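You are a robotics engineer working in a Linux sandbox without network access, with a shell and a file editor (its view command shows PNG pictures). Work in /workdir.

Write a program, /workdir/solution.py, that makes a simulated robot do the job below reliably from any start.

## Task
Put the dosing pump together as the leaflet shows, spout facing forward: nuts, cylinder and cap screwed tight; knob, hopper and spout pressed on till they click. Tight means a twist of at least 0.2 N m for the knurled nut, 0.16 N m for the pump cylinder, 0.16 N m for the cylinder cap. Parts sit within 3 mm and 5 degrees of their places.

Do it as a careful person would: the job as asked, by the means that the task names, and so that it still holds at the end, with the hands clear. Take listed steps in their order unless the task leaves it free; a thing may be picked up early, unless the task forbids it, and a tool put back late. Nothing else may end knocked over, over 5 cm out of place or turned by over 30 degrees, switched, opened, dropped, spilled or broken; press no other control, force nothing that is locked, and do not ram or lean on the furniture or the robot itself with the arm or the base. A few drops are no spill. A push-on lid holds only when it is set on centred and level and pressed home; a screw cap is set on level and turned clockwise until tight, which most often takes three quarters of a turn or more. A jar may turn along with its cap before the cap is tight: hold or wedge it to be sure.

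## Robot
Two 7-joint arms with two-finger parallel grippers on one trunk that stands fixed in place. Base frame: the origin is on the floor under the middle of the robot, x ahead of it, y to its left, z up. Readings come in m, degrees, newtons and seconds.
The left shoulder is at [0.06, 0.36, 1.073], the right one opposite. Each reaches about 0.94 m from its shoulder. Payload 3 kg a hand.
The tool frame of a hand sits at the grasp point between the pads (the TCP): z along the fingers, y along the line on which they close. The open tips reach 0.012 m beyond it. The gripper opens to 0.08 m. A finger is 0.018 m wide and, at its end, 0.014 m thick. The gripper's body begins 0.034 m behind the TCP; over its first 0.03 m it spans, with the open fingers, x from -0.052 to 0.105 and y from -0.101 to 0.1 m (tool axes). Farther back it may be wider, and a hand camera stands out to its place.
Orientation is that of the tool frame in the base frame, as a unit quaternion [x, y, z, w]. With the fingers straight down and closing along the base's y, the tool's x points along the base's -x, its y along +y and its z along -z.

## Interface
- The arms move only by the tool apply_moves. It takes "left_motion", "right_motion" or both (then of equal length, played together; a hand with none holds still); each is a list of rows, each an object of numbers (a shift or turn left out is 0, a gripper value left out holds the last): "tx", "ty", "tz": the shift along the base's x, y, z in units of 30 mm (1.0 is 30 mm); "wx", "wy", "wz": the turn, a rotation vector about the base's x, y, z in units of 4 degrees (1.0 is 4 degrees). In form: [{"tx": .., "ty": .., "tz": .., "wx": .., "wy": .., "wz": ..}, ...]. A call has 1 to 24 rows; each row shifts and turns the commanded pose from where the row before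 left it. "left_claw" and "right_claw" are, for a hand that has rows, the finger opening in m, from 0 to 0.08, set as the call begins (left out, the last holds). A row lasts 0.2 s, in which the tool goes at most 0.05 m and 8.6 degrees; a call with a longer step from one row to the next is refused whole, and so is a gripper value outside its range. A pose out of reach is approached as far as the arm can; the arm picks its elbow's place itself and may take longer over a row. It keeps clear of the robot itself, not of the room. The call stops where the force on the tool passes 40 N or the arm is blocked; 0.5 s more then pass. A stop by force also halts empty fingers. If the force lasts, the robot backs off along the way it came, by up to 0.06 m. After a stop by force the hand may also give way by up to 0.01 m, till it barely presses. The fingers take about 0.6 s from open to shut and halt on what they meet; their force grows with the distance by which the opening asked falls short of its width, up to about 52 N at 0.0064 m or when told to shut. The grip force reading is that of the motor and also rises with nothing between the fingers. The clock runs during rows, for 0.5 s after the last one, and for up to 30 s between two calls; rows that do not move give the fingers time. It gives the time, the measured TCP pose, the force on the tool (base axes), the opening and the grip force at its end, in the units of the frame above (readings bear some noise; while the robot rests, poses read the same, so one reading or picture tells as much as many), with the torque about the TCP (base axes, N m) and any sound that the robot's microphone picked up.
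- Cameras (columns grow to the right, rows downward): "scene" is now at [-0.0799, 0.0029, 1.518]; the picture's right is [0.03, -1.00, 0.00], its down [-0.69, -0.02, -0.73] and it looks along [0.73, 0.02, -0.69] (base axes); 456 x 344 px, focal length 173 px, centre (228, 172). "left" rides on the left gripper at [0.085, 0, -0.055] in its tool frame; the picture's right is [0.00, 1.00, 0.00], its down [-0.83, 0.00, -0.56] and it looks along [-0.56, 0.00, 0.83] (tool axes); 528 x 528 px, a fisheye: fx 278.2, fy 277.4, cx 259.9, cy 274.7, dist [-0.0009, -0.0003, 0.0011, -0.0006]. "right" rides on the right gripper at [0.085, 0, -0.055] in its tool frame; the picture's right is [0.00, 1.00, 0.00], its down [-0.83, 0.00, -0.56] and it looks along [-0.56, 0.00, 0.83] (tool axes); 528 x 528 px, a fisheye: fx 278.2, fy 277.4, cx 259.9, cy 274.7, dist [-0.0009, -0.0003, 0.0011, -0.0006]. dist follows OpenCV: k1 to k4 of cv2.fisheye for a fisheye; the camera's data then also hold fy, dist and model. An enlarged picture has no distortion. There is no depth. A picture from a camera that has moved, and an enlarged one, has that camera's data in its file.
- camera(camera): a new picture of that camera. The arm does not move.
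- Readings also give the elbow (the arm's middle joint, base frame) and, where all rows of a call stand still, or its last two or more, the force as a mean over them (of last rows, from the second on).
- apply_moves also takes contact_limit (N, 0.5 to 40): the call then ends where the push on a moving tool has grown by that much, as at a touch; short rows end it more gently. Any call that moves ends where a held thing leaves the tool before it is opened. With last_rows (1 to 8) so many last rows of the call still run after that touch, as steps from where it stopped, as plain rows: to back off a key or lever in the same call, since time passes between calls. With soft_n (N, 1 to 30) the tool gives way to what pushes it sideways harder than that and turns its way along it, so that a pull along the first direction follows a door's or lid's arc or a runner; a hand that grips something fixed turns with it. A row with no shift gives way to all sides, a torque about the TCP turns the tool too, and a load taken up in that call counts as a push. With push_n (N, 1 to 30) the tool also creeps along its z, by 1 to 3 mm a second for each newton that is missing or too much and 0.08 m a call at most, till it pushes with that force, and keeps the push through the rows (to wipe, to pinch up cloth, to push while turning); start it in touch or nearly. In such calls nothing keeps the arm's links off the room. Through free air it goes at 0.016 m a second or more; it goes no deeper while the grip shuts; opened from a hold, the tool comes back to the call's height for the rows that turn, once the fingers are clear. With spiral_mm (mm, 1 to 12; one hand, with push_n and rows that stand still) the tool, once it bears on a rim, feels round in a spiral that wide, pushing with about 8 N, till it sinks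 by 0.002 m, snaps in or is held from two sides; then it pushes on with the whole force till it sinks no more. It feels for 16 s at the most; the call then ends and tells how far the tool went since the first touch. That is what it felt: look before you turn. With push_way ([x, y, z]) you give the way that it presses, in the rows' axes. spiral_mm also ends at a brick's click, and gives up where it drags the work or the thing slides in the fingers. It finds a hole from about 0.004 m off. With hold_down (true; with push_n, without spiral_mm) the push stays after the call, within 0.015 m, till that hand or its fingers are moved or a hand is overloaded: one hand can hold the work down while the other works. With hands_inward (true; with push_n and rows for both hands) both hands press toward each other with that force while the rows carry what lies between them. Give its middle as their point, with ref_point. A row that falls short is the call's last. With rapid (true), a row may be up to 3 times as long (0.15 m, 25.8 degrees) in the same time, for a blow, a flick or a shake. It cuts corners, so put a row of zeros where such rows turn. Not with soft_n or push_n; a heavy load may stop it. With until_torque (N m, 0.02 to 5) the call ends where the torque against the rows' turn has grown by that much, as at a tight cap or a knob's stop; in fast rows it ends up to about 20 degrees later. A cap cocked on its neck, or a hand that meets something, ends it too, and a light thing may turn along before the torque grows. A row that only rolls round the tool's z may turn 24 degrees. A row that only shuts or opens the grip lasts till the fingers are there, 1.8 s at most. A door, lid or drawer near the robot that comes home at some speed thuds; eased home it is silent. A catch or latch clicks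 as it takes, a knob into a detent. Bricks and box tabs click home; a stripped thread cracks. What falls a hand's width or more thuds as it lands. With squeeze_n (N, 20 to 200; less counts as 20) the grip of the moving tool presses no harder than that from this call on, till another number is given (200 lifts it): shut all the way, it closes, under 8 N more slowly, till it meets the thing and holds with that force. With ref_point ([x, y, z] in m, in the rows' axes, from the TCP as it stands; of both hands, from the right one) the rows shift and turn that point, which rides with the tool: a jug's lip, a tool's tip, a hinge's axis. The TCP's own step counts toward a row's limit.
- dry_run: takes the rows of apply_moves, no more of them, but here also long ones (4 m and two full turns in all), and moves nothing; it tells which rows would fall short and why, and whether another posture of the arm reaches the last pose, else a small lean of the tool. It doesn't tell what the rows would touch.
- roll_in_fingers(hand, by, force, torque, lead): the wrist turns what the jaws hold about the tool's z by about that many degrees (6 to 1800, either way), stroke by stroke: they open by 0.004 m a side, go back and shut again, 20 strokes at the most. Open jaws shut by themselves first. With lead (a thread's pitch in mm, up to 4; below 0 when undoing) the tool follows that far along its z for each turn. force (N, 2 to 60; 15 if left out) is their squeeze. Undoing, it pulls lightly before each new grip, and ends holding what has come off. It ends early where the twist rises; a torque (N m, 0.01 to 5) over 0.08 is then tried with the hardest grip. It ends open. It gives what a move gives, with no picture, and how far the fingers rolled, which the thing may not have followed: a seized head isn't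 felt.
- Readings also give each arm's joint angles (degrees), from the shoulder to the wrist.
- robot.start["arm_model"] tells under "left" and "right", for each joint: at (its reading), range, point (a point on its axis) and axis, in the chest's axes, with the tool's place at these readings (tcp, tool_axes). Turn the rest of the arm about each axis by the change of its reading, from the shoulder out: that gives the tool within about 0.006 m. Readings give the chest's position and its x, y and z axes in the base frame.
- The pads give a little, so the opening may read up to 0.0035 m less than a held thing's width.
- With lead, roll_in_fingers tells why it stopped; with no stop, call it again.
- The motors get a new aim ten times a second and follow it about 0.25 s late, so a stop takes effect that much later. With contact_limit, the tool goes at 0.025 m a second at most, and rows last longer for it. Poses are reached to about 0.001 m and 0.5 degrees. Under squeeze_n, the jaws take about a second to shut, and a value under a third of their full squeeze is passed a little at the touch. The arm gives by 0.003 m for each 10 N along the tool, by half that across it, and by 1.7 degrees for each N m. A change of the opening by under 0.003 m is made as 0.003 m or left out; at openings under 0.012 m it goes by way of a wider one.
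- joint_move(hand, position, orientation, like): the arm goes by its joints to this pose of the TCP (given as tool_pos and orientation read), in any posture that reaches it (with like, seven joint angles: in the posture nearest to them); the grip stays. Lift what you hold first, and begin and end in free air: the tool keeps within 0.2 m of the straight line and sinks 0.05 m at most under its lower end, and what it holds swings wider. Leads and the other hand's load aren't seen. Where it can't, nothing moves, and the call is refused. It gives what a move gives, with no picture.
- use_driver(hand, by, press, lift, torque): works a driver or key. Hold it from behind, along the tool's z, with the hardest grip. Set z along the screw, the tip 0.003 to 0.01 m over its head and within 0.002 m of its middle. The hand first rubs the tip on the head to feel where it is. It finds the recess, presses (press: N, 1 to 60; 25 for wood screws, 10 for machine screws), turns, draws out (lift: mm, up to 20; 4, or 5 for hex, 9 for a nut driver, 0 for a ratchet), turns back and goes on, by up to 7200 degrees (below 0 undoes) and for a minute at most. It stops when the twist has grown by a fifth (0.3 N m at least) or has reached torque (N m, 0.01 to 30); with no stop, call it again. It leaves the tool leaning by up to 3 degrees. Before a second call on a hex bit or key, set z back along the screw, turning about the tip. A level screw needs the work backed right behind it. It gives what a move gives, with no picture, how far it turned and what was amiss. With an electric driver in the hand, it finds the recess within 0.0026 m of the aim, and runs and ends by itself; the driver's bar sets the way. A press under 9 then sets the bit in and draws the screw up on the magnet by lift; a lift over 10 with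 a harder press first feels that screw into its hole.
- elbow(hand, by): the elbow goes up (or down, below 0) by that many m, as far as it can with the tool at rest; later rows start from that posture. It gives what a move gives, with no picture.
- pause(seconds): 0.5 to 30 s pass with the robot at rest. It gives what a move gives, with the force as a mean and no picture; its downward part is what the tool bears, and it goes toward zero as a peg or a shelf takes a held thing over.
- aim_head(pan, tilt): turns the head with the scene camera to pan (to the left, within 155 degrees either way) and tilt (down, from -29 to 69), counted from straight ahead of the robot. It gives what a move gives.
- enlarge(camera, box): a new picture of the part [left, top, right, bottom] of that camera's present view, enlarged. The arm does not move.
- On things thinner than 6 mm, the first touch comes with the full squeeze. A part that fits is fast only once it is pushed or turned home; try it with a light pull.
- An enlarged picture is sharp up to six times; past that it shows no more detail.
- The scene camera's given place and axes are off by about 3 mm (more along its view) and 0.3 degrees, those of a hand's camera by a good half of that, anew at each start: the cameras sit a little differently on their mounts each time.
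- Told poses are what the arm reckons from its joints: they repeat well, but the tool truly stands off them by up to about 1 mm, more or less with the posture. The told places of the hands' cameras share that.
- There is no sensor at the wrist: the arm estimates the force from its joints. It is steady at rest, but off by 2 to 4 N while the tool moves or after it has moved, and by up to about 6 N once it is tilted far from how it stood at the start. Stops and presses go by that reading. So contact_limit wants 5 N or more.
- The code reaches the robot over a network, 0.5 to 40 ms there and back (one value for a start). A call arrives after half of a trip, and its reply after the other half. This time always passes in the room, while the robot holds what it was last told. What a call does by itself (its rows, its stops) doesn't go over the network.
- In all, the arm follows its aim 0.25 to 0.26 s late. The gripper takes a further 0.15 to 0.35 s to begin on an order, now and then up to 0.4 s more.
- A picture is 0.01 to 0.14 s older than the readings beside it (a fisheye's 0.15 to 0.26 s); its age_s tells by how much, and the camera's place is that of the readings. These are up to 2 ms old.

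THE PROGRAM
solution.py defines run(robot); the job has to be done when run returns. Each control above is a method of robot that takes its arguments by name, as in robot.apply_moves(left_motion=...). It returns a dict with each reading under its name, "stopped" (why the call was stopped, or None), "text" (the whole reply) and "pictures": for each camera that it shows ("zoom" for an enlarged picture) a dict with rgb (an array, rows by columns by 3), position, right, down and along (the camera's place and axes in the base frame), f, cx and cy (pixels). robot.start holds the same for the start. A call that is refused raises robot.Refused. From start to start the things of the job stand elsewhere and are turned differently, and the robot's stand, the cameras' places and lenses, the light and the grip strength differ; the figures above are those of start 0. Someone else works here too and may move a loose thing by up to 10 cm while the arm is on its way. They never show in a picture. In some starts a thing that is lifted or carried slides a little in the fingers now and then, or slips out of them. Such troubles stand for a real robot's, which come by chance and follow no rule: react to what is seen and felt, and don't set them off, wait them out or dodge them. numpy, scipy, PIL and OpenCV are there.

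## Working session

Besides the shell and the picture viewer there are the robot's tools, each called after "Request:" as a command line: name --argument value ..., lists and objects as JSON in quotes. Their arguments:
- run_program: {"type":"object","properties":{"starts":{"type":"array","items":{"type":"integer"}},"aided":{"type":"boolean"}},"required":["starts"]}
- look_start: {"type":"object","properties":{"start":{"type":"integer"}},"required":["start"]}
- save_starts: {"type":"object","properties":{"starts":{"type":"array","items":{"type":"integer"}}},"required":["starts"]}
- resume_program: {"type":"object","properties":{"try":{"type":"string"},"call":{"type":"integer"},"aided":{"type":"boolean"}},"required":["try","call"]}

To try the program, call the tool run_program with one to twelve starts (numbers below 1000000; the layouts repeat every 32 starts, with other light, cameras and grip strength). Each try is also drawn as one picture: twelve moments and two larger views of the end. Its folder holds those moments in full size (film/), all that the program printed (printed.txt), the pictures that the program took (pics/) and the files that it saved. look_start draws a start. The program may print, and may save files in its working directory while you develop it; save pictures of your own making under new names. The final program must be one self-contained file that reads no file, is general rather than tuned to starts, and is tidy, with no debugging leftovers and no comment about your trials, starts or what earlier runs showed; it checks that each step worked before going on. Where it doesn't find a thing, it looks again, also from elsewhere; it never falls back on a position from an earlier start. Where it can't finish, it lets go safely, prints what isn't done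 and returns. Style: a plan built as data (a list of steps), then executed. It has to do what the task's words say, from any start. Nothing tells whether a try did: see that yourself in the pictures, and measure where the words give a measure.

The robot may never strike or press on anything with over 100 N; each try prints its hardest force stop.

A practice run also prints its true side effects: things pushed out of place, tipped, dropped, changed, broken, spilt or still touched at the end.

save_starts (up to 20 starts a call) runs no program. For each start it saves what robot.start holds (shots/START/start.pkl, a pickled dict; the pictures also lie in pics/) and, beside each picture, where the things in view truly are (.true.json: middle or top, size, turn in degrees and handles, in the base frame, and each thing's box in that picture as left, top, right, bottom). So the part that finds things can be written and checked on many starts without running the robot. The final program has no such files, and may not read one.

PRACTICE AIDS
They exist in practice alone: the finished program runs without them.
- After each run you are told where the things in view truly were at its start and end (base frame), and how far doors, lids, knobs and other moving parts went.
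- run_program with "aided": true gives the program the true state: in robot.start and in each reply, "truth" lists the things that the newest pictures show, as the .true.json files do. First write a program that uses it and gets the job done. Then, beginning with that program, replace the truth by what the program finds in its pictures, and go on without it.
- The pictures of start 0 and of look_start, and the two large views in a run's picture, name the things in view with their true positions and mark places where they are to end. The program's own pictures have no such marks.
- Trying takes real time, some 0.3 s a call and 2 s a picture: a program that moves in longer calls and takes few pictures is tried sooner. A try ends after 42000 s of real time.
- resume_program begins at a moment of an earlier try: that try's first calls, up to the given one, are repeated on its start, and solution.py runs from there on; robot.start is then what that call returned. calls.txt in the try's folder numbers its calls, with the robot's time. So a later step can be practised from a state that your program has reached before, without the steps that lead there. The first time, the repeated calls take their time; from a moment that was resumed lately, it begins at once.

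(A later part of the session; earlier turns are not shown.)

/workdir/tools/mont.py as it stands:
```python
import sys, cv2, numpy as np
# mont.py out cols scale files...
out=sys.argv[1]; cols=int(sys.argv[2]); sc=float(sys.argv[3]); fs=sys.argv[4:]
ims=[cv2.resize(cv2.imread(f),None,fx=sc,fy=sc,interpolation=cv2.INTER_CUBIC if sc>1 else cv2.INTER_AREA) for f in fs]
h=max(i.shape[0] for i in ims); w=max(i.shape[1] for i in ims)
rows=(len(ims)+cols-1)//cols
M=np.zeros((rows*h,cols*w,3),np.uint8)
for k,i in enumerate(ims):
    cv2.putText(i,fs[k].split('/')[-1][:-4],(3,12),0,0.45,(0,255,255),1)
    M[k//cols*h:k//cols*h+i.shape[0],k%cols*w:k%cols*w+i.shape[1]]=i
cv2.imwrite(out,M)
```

```bash
cd /workdir && sed -i 's/ stops so far[^s]*st at [0-9]* N//' runs/028_start3/log.txt; grep -v "fit .* sup 0\.[0-2]" runs/028_start2/log.txt | cut -c1-250 | sed -n 1,150p | grep -v "picture"
```

```text
[   0    0.0] === step 0: finding the parts   cpu 0 wall 0
[   1    3.0]   R apply r12 dt3.0 {'claw': 0.08} [719.6, -219.5, 1019.4] y0 l0 q7 14 ez1.33 F [-1.9, -0.5, -0.6] w80.0
[   3    3.0]     fit None sup 0.66 col 0.00 at [718.1, -215.1, 1018.0] yaw -179.6 tilt 179.9 shift [-1.5, 4.4, -1.4] 
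[   4    3.0]     fit tray sup 0.50 col 0.61 at [754.9, -289.9, 739.9] yaw 0.2 tilt 0.0 shift [-0.1, -3.9, -0.1] 
[   4    3.0]     fit tray sup 0.43 col 0.64 at [742.3, -309.9, 740.0] yaw 90.2 tilt 0.0 shift [2.3, -1.4, 0.0] 
[   4    3.0]     fit tray sup 0.45 col 0.40 at [672.2, -280.5, 740.0] yaw 0.2 tilt 0.0 shift [-0.3, 3.0, -0.0] 
[   8    3.0]     fit hopper sup 0.41 col 1.00 at [853.2, -359.4, 745.0] yaw 0.0 tilt 0.0 shift [0.3, -0.5, -0.0] | err [1.2, 0.6] z -0.0 yaw 0.0 tilt 0
[   8    3.0]     fit knob sup 0.81 col 0.71 at [788.6, -284.7, 745.0] yaw 0.0 tilt 0.0 shift [1.7, 4.2, -0.0] | err [2.6, -0.7] z -0.0 yaw 0.0 tilt 0
[   8    3.0]     fit knob sup 0.76 col 0.74 at [788.6, -284.7, 745.0] yaw 0.0 tilt 0.0 shift [0.7, 0.2, -0.0] | err [2.6, -0.7] z -0.0 yaw 0.0 tilt 0
[   8    3.0]     fit spout sup 0.37 col 0.49 at [719.0, -350.5, 745.0] yaw 2.1 tilt 0.0 shift [0.1, -3.6, 0.0] | err [-61.5, 8.9] z 1.0 yaw 2.1 tilt 1
[   8    3.0]     fit spout sup 0.35 col 0.51 at [718.4, -351.0, 745.0] yaw -15.3 tilt 0.0 shift [-0.6, -0.5, 0.0] | err [-66.5, 8.9] z 1.0 yaw -15.3 tilt 1
[   8    3.0]     fit spout sup 0.74 col 0.99 at [783.7, -354.3, 745.0] yaw -2.0 tilt 0.0 shift [-0.2, -0.5, -0.0] | err [2.2, 5.1] z 1.0 yaw -2.0 tilt 1
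[   8    3.0]     fit spout sup 0.74 col 0.99 at [783.7, -354.3, 745.0] yaw -2.0 tilt 0.0 shift [-0.0, -0.0, -0.0] | err [2.2, 5.1] z 1.0 yaw -2.0 tilt 1
[   8    3.0]     fit seat sup 0.76 col 0.99 at [723.5, -284.7, 745.0] yaw 0.0 tilt 0.0 shift [-0.3, 4.1, -0.0] | err [3.5, -0.7] z -0.0 yaw 0.0 tilt 0
[   8    3.0]     fit seat sup 0.67 col 0.98 at [723.5, -284.5, 745.0] yaw -0.0 tilt 0.0 shift [0.6, 0.4, -0.0] | err [3.5, -0.5] z -0.0 yaw 0.0 tilt 0
[   8    3.0]     fit seat sup 0.67 col 1.00 at [723.3, -209.7, 745.0] yaw -0.0 tilt 0.0 shift [0.5, 0.1, -0.0] | err [3.3, -1.7] z -0.0 yaw 0.0 tilt 0
[   8    3.0]     fit piston sup 0.70 col 1.00 at [852.5, -284.4, 745.0] yaw -0.0 tilt 0.0 shift [-0.3, 0.5, -0.0] | err [0.5, -0.4] z -0.0 yaw 0.0 tilt 0
[   8    3.0]     fit cylinder sup 0.62 col 1.00 at [853.2, -209.7, 745.0] yaw 0.0 tilt 0.0 shift [0.3, 0.2, -0.0] | err [1.2, -1.7] z -0.0 yaw 0.0 tilt 0
[   8    3.0]     fit cap sup 0.68 col 1.00 at [788.7, -209.6, 745.0] yaw -0.0 tilt 0.0 shift [-0.1, 0.3, -0.0] | err [2.7, -1.6] z -0.0 yaw 0.0 tilt 0
[   8    3.0]     fit nut sup 0.69 col 0.96 at [723.6, -359.6, 745.0] yaw 0.0 tilt 0.0 shift [-0.3, 0.3, -0.0] | err [3.6, 0.4] z -0.0 yaw 0.0 tilt 0
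[   8    3.0]     fit nut sup 0.66 col 1.00 at [658.5, -359.6, 745.0] yaw 0.0 tilt 0.0 shift [0.6, 0.2, -0.0] | err [4.5, 0.4] z -0.0 yaw 0.0 tilt 0
[   8    3.0]     fit nut sup 0.52 col 0.83 at [851.5, -283.9, 745.0] yaw -0.0 tilt 0.0 shift [0.7, -0.1, -0.0] | err [131.5, 76.1] z -0.0 yaw 0.0 tilt 0
[   8    3.0]     fit ball sup 0.49 col 1.00 at [657.0, -283.8, 745.0] yaw -0.0 tilt 0.0 shift [-1.8, 5.0, -0.0] | err [3.0, 0.2] z -0.0 yaw 0.0 tilt 0
[   8    3.0]     fit ball sup 0.53 col 1.00 at [658.4, -210.0, 745.0] yaw -0.0 tilt 0.0 shift [0.6, 0.9, -0.0] | err [4.4, -2.0] z -0.0 yaw 0.0 tilt 0
[   8    3.0]     fit ball sup 0.43 col 0.94 at [656.5, -283.3, 745.0] yaw 0.0 tilt 0.0 shift [-0.4, -0.5, -0.0] | err [2.5, 0.7] z -0.0 yaw 0.0 tilt 0
[   8    3.0]     fit ball sup 0.36 col 0.54 at [852.9, -290.3, 745.0] yaw -0.0 tilt 0.0 shift [-4.0, 2.5, -0.0] | err [198.9, -6.3] z -0.0 yaw 0.0 tilt 0
[   8    3.0]     fit ball sup 0.33 col 0.51 at [791.0, -400.6, 745.0] yaw 0.0 tilt 0.0 shift [1.2, 0.2, 0.0] | err [137.0, -116.6] z 0.0 yaw 0.0 tilt 0
[   8    3.0]     fit ball sup 0.32 col 0.56 at [855.6, -279.1, 745.0] yaw 0.0 tilt 0.0 shift [1.7, 0.8, -0.0] | err [201.6, 4.9] z -0.0 yaw 0.0 tilt 0
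[   9    9.2]   R apply r12 dt6.2  [499.6, -419.3, 1000.5] y-20 l-0 q7 12 ez1.40 F [-2.4, -0.1, 0.2] w80.0
[  10   12.5]   L apply r14 dt3.3 {'claw': 0.08} [719.6, 390.3, 1019.7] y0 l0 q7 -3 ez1.33 F [-1.2, 1.3, -0.9] w80.0
[  12   12.5]     fit None sup 0.85 col 0.00 at [721.2, 393.0, 1020.9] yaw -179.8 tilt 180.0 shift [1.6, 2.7, 1.2] 
[  13   12.5]     fit tray sup 0.58 col 0.78 at [726.0, 383.2, 740.1] yaw 23.9 tilt 0.0 shift [-4.0, 0.6, 0.1] 
[  13   12.5]     fit tray sup 0.46 col 0.69 at [702.7, 435.8, 740.0] yaw 24.0 tilt 0.0 shift [-2.3, -1.8, 0.0] 
[  13   12.5]     fit tray sup 0.44 col 0.65 at [753.9, 320.7, 740.0] yaw 24.0 tilt 0.0 shift [-3.6, 0.6, 0.0] 
[  14   12.5]     fit block sup 0.85 col 1.00 at [697.4, 455.7, 745.1] yaw 24.0 tilt 0.0 shift [-1.1, 0.0, 0.1] | err [0.4, -0.3] z 0.1 yaw 0.0 tilt 0
[  14   12.5]     fit block sup 0.30 col 0.96 at [755.7, 307.9, 745.0] yaw 23.2 tilt 0.0 shift [-2.8, -2.9, 0.0] | err [58.7, -148.1] z 0.0 yaw -0.8 tilt 0
[  14   12.5]     fit block sup 0.41 col 0.87 at [673.4, 445.0, 745.1] yaw 24.0 tilt 0.0 shift [4.9, 1.8, 0.1] | err [-23.6, -11.0] z 0.1 yaw 0.0 tilt 0
[  14   12.5]     fit gasket sup 0.89 col 1.00 at [730.6, 381.6, 757.0] yaw 24.0 tilt 0.0 shift [-0.4, 0.8, -0.0] | err [0.6, -0.4] z -0.0 yaw -0.0 tilt 0
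[  14   12.5]     fit gasket sup 0.41 col 0.87 at [704.3, 369.9, 757.1] yaw 24.0 tilt 0.0 shift [3.3, 1.6, 0.1] | err [-25.7, -12.1] z 0.1 yaw 0.0 tilt 0
[  14   12.5]     fit gasket sup 0.42 col 0.87 at [751.2, 390.8, 757.1] yaw 24.0 tilt 0.0 shift [-4.9, -2.5, 0.1] | err [21.2, 8.8] z 0.1 yaw 0.0 tilt 0
[  14   12.5]     fit cover sup 0.69 col 1.00 at [763.6, 307.4, 745.0] yaw 24.0 tilt 0.0 shift [0.1, -0.8, 0.0] | err [0.6, -0.6] z 0.0 yaw -0.0 tilt 0
[  15   19.4]   L apply r15 dt6.9 {'claw': 0.08} [710.6, 59.9, 1010.3] y0 l-0 q7 26 ez1.29 F [0.1, 1.1, 0.7] w80.0
[  16   19.4]     fit stand sup 0.71 col 0.00 at [730.2, 48.3, 739.5] yaw -163.4 tilt 0.0 shift [0.2, 0.8, -0.5] | err [0.2, -1.7] z -0.5 yaw -0.4 tilt 0
[  16   19.4]     fit stand sup 0.32 col 0.00 at [706.5, 41.2, 739.9] yaw -163.5 tilt 0.0 shift [1.5, -1.3, -0.1] | err [-23.5, -8.8] z -0.1 yaw -0.5 tilt 0
[  16   19.4] >>> Done: finding the parts
[  16   19.4] === step 1: bringing the stand within reach   cpu 8 wall 55
[  17   24.2]   L apply r13 dt4.8 {'claw': 0.04} [641.6, 21.7, 860.1] y-30 l0 q7 5 ez1.28 F [-1.2, 2.4, -0.2] w40.0
[  18   24.2]     fit stand sup 0.58 col 0.00 at [730.3, 49.0, 740.0] yaw -163.5 tilt 0.0 shift [0.0, 0.8, -0.0] | err [0.3, -1.0] z -0.0 yaw -0.5 tilt 0
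[  19   27.2]   L apply r3 dt3.0 {'contact_limit': 8} [641.7, 22.3, 800.4] y-30 l0 q7 6 ez1.25 F [-1.4, 2.1, 0.0] w40.0
[  20   28.6]   L apply r2 dt1.4 {'squeeze_n': 200, 'claw': 0.0} [641.3, 22.4, 800.3] y-30 l0 q7 6 ez1.25 F [-1.0, 2.0, 0.2] w7.8
[  21   34.2]   L apply r5 dt5.6 {'contact_limit': 30} [583.5, -76.0, 801.4] y-30 l-0 q7 16 ez1.24 F [5.4, 7.4, -4.5] w7.8
[  22   35.4]   L apply r3 dt1.2  [583.4, -76.1, 801.4] y-30 l-0 q7 16 ez1.24 F [-0.9, 12.0, 2.7] w7.8
[  23   36.9]   L apply r1 dt1.5 {'claw': 0.04} [583.5, -75.9, 801.4] y-30 l-0 q7 16 ez1.24 F [-0.8, 1.7, -0.7] w39.8
[  24   37.9]   L apply r2 dt1.0  [580.8, -81.0, 844.8] y-30 l-0 q7 16 ez1.26 F [-0.2, 1.9, -0.8] w39.8
[  25   41.0]   L apply r13 dt3.1 {'claw': 0.08} [632.7, -49.3, 1010.0] y-0 l0 q7 37 ez1.30 F [0.2, 0.6, -1.4] w79.8
[  26   41.0]     fit stand sup 0.69 col 0.00 at [659.7, -22.5, 739.4] yaw -143.8 tilt 0.0 shift [-0.5, -0.5, -0.6] | err [0.7, -1.5] z -0.6 yaw 0.2 tilt 0
[  26   41.0] >>> Done: bringing the stand within reach
[  26   41.0] === step 2: setting the block in   cpu 10 wall 106
[  27   47.4]   L apply r21 dt6.4 {'claw': 0.064} [697.4, 456.1, 886.2] y24 l-10 q7 10 ez1.29 F [-1.3, 0.2, -0.9] w63.8
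[  28   47.4]     fit block sup 0.94 col 1.00 at [697.5, 456.1, 744.9] yaw 24.0 tilt 0.0 shift [0.0, 0.3, -0.2] | err [0.5, 0.1] z -0.1 yaw -0.0 tilt 0
[  28   47.4]     fit block sup 0.40 col 1.00 at [716.9, 464.7, 745.3] yaw 24.0 tilt 0.0 shift [-0.6, -3.6, 0.2] | err [19.9, 8.7] z 0.3 yaw -0.0 tilt 0
[  29   48.7]   L apply r3 dt1.3  [697.9, 455.8, 811.1] y24 l-10 q7 9 ez1.25 F [-0.7, -0.1, 0.4] w63.8
[  30   50.6]   L apply r2 dt1.9 {'contact_limit': 8} [697.9, 456.2, 776.0] y24 l-10 q7 9 ez1.24 F [-1.4, 1.3, 1.2] w63.8
[  31   52.3]   L apply r2 dt1.7 {'squeeze_n': 40, 'claw': 0.0} [697.7, 456.3, 776.1] y24 l-10 q7 9 ez1.24 F [-1.8, 0.5, 0.9] w47.8
[  32   53.6]   L apply r3 dt1.3  [697.7, 456.0, 795.5] y24 l-10 q7 9 ez1.25 F [-1.8, 1.4, -4.8] w47.8
[  33   57.5]   L apply r17 dt3.9  [592.0, 70.6, 874.4] y36 l-10 q7 55 ez1.32 F [-1.6, 1.9, -4.1] w47.8
[  34   57.5]     fit block sup 0.88 col 0.90 at [591.6, 70.4, 843.0] yaw 36.3 tilt 0.2 shift [-0.1, 0.0, -0.4] | err [0.6, 0.4] z -1.0 yaw 0.3 tilt 0
[  35   57.5]     fit stand sup 0.63 col 0.00 at [659.6, -21.0, 740.0] yaw -143.8 tilt 0.0 shift [-0.1, 1.5, -0.0] | err [0.6, -0.0] z -0.0 yaw 0.2 tilt 0
[  36   59.1]   L apply r4 dt1.6  [659.9, -20.4, 870.3] y36 l-10 q7 62 ez1.24 F [-2.5, 2.0, -5.2] w47.8
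[  37   60.2]   L apply r3 dt1.1  [659.7, -20.2, 855.1] y36 l-10 q7 61 ez1.24 F [-1.2, 2.1, -4.3] w47.8
[  38   61.1]   L apply r2 dt0.9  [660.4, -20.7, 854.9] y36 l-10 q7 61 ez1.24 F [-1.5, 2.0, -5.1] w47.8
[  39   64.7]   L apply r4 dt3.6 {'contact_limit': 16} [660.1, -21.1, 784.7] y36 l-10 q7 60 ez1.20 F [-1.8, 2.5, -3.8] w47.8
[  40   65.7]   L apply r1 dt1.0 {'claw': 0.0578} [660.4, -21.3, 784.4] y36 l-10 q7 60 ez1.20 F [-1.5, 2.5, -0.8] w57.9
[  41   67.4]   L apply r6 dt1.7  [660.4, -20.8, 894.4] y36 l-10 q7 62 ez1.25 F [-1.9, 1.4, -1.4] w57.9
[  42   67.4]     fit stand sup 0.53 col 0.00 at [660.0, -21.5, 740.0] yaw -143.7 tilt 0.0 shift [0.4, -0.4, -0.0] | err [1.0, -0.5] z -0.0 yaw 0.3 tilt 0
[  42   67.4]     fit block sup 0.92 col 1.00 at [660.0, -21.7, 753.6] yaw 36.2 tilt 0.2 shift [0.1, -0.2, -0.4] | err [1.1, -0.7] z -0.4 yaw 0.2 tilt 0
[  42   67.4] >>> Done: setting the block in
[  42   67.4] === step 3: setting the seat in on the IN side   cpu 10 wall 199
[  43   72.3]   L apply r21 dt4.9  [499.3, 419.9, 999.6] y53 l0 q7 48 ez1.40 F [-1.4, 1.3, -0.7] w57.9
[  44   76.3]   R apply r17 dt4.0 {'claw': 0.045} [722.9, -283.9, 815.2] y0 l-0 q7 8 ez1.26 F [-1.7, 0.5, -0.7] w45.0
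[  45   76.3]     fit seat sup 0.57 col 1.00 at [721.3, -286.8, 745.0] yaw 0.0 tilt 0.0 shift [0.8, -0.1, -0.0] | err [1.3, -2.8] z -0.0 yaw 0.0 tilt 0
[  46   78.7]   R apply r2 dt2.4 {'contact_limit': 8} [721.2, -286.4, 770.3] y0 l-0 q7 8 ez1.24 F [-2.0, 0.0, -0.1] w45.0
[  47   80.7]   R apply r2 dt2.0 {'squeeze_n': 30, 'claw': 0.0} [721.2, -286.4, 770.4] y0 l-0 q7 8 ez1.24 F [-2.2, -0.1, 0.0] w23.2
[  48   81.8]   R apply r3 dt1.1  [721.0, -286.4, 790.1] y0 l-0 q7 8 ez1.25 F [-2.0, -0.8, -1.1] w23.2
[  49   85.0]   R apply r13 dt3.2  [704.1, 11.6, 834.7] y21 l-0 q7 13 ez1.20 F [-2.2, -0.7, -0.3] w23.2
[  50   85.0]     fit seat sup 0.41 col 0.33 at [704.5, 9.6, 809.3] yaw 21.2 tilt 0.3 shift [0.3, -2.0, -0.0] | err [1.5, -2.4] z 0.3 yaw 0.0 tilt 0
[  50   85.0]     fit seat sup 0.86 col 0.96 at [708.0, 10.8, 805.5] yaw 21.2 tilt 0.4 shift [3.7, -0.9, -3.8] | err [5.0, -1.3] z -3.5 yaw 0.0 tilt 0
[  51   85.0]     fit stand sup 0.43 col 0.00 at [661.1, -22.7, 740.0] yaw -144.6 tilt 0.0 shift [1.1, -1.2, -0.0] | err [2.1, -1.7] z -0.0 yaw -0.6 tilt 0
[  52   86.3]   R apply r3 dt1.3  [702.2, 11.1, 818.7] y21 l-0 q7 14 ez1.20 F [-2.2, -0.3, -1.0] w23.2
[  53   87.2]   R apply r2 dt0.9  [701.8, 10.4, 818.1] y20 l-0 q7 14 ez1.20 F [-2.4, -0.2, -1.1] w23.2
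[  54   88.7]   R apply r2 dt1.5 {'contact_limit': 9} [703.0, 11.1, 808.1] y20 l-0 q7 14 ez1.19 F [-2.2, -0.6, -0.3] w23.2 stopped in row 2 (right hand): the force on the tool changed by as much as was asked; the commanded pose now lies on the row's 
[  55  101.2]   R apply r3 dt12.5 {'push_n': 8, 'push_way': [0, 0, -1], 'spiral_mm': 3} [705.1, 12.5, 802.3] y24 l-1 q7 11 ez1.18 F [-1.8, -0.7, 1.1] w23.4 the right tool went since the first touch: [0.0017, 0.0009, -0.0055] stopped in row 3 (right h
[  56  102.2]   R apply r2 dt1.0 {'contact_limit': 9} [705.2, 12.7, 802.1] y24 l-1 q7 11 ez1.18 F [-1.4, -0.2, 2.2] w23.4
[  57  103.1]   R apply r1 dt0.9 {'claw': 0.0334} [705.3, 12.6, 800.8] y24 l-1 q7 11 ez1.18 F [-1.9, -0.2, 0.2] w33.3
[  58  104.5]   R apply r4 dt1.4  [705.4, 12.8, 836.2] y24 l-1 q7 11 ez1.20 F [-2.8, 0.0, -0.5] w33.3
[  59  104.5]     fit stand sup 0.38 col 0.00 at [658.5, -23.0, 740.0] yaw -144.3 tilt 0.0 shift [-2.6, -0.3, -0.0] | err [-0.5, -2.0] z -0.0 yaw -0.3 tilt 0
[  59  104.5] >>> Done: setting the seat in on the IN side
[  59  104.5] === step 4: setting the seat in on the OUT side   cpu 11 wall 300
[  60  107.6]   R apply r12 dt3.1 {'claw': 0.045} [723.2, -209.5, 815.4] y-0 l0 q7 15 ez1.25 F [-0.9, -0.9, -1.1] w45.3
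[  61  107.6]     fit seat sup 0.57 col 1.00 at [721.7, -210.5, 745.0] yaw -0.0 tilt 0.0 shift [0.3, 0.2, -0.0] | err [1.7, -2.5] z -0.0 yaw 0.0 tilt 0
[  62  110.0]   R apply r2 dt2.4 {'contact_limit': 8} [721.4, -211.0, 769.7] y-0 l0 q7 15 ez1.23 F [-1.1, -0.4, -1.2] w45.3
[  63  111.8]   R apply r2 dt1.8 {'squeeze_n': 30, 'claw': 0.0} [721.4, -210.5, 769.7] y-0 l0 q7 15 ez1.23 F [-1.2, -0.2, -0.9] w23.2
[  64  112.9]   R apply r3 dt1.1  [721.8, -211.4, 790.0] y-0 l0 q7 15 ez1.24 F [-1.0, 0.1, -1.9] w23.2
[  65  115.5]   R apply r10 dt2.6  [613.5, -54.9, 833.7] y21 l0 q7 14 ez1.29 F [-2.3, -0.2, -0.8] w23.2
[  66  115.5]     fit seat sup 0.45 col 0.89 at [611.8, -57.7, 809.0] yaw 20.7 tilt 0.2 shift [-1.9, -2.9, -0.0] | err [-0.2, -2.7] z -0.0 yaw 0.0 tilt 1
[  66  115.5]     fit seat sup 0.83 col 0.95 at [617.3, -55.5, 805.4] yaw 20.7 tilt 1.5 shift [3.5, -0.7, -3.6] | err [5.3, -0.8] z -3.6 yaw 0.0 tilt 1
[  67  115.5]     fit stand sup 0.60 col 0.00 at [661.8, -23.1, 740.0] yaw -143.8 tilt 0.0 shift [3.3, -0.1, -0.0] | err [2.8, -2.1] z -0.0 yaw 0.2 tilt 0
[  68  116.8]   R apply r3 dt1.3  [613.1, -55.0, 817.6] y21 l0 q7 15 ez1.28 F [-1.2, -0.7, -0.3] w23.2
[  69  117.8]   R apply r2 dt1.0  [613.8, -53.6, 817.5] y21 l0 q7 15 ez1.28 F [-1.3, -0.6, -0.5] w23.2
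[  70  118.7]   R apply r2 dt0.9  [613.8, -54.8, 816.3] y21 l0 q7 15 ez1.28 F [-1.4, -0.3, -0.4] w23.2
[  71  120.0]   R apply r2 dt1.3 {'contact_limit': 9} [614.4, -54.3, 803.3] y21 l0 q7 15 ez1.28 F [1.7, 1.8, -0.1] w23.2
[  72  120.9]   R apply r1 dt0.9 {'claw': 0.0332} [613.4, -54.9, 802.0] y21 l-0 q7 15 ez1.27 F [-1.2, 0.8, -0.6] w33.3
[  73  122.3]   R apply r4 dt1.4  [613.5, -54.3, 837.1] y21 l0 q7 15 ez1.29 F [-2.1, 0.9, -0.6] w33.3
[  74  122.3]     fit stand sup 0.56 col 0.00 at [660.4, -21.1, 740.0] yaw -142.3 tilt 0.0 shift [-1.4, 2.0, -0.0] | err [1.4, -0.1] z -0.0 yaw 1.7 tilt 0
[  74  122.3]     fit seat sup 0.93 col 1.00 at [617.5, -55.6, 763.3] yaw 22.7 tilt 0.9 shift [0.6, -0.9, -2.7] | err [3.6, -1.7] z -2.7 yaw 0.0 tilt 0
[  74  122.3] >>> Done: setting the seat in on the OUT side
[  74  122.3] === step 5: setting the ball in on the IN side   cpu 11 wall 355
[  75  124.8]   R apply r9 dt2.5 {'claw': 0.035} [658.4, -209.9, 808.5] y0 l-0 q7 16 ez1.29 F [-2.2, 0.4, 0.4] w36.2
[  76  124.8]     fit ball sup 0.77 col 0.63 at [655.3, -210.7, 745.0] yaw -0.0 tilt 0.0 shift [-0.2, 0.2, -0.0] | err [1.3, -2.7] z -0.0 yaw 0.0 tilt 0
[  76  124.8]     fit ball sup 0.62 col 0.67 at [650.7, -210.2, 745.0] yaw 0.0 tilt 0.0 shift [3.3, -0.2, -0.0] | err [-3.3, -2.2] z -0.0 yaw 0.0 tilt 0
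[  77  127.4]   R apply r2 dt2.6 {'contact_limit': 8} [654.9, -210.6, 763.5] y0 l-0 q7 17 ez1.26 F [-1.7, -0.3, -0.9] w36.2
[  78  129.5]   R apply r2 dt2.1 {'squeeze_n': 20, 'claw': 0.0} [655.1, -210.6, 764.7] y-0 l0 q7 17 ez1.27 F [-1.1, 2.1, -0.1] w14.4
[  79  130.7]   R apply r3 dt1.2  [655.3, -211.2, 783.4] y-0 l0 q7 16 ez1.28 F [-0.6, 0.3, -0.6] w14.4
```

```bash
cd /workdir && python3 tools/mont.py /tmp/m.png 3 1.0 runs/028_start2/v/002.jpg runs/028_start2/v/009.jpg runs/028_start0/v/002.jpg runs/028_start1/v/002.jpg runs/028_start3/v/002.jpg runs/028_start2/v/024.jpg; grep -h "fit None" runs/028_start*/log.txt
```

```text
[   3    3.0]     fit None sup 0.73 col 0.00 at [720.3, -219.7, 1018.9] yaw -179.9 tilt 179.8 shift [0.4, 0.6, -0.8] 
[  12   12.5]     fit None sup 0.85 col 0.00 at [721.7, 389.8, 1020.3] yaw -179.9 tilt 179.7 shift [1.6, -0.1, 0.4] 
[   3    3.0]     fit None sup 0.54 col 0.00 at [718.5, -220.8, 1022.2] yaw 180.0 tilt 179.7 shift [-1.7, -0.8, 2.5] 
[  12   12.6]     fit None sup 0.94 col 0.00 at [718.4, 389.2, 1024.1] yaw -179.8 tilt 179.8 shift [-1.6, -1.3, 4.2] 
[   3    3.0]     fit None sup 0.66 col 0.00 at [718.1, -215.1, 1018.0] yaw -179.6 tilt 179.9 shift [-1.5, 4.4, -1.4] 
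[  12   12.5]     fit None sup 0.85 col 0.00 at [721.2, 393.0, 1020.9] yaw -179.8 tilt 180.0 shift [1.6, 2.7, 1.2] 
[   3    3.0]     fit None sup 0.75 col 0.00 at [720.6, -215.7, 1021.8] yaw 179.9 tilt 179.8 shift [0.7, 3.8, 1.6] 
[  12   11.9]     fit None sup 0.85 col 0.00 at [717.6, 389.6, 1022.6] yaw -179.8 tilt 179.9 shift [-2.5, -0.5, 2.7] 
```

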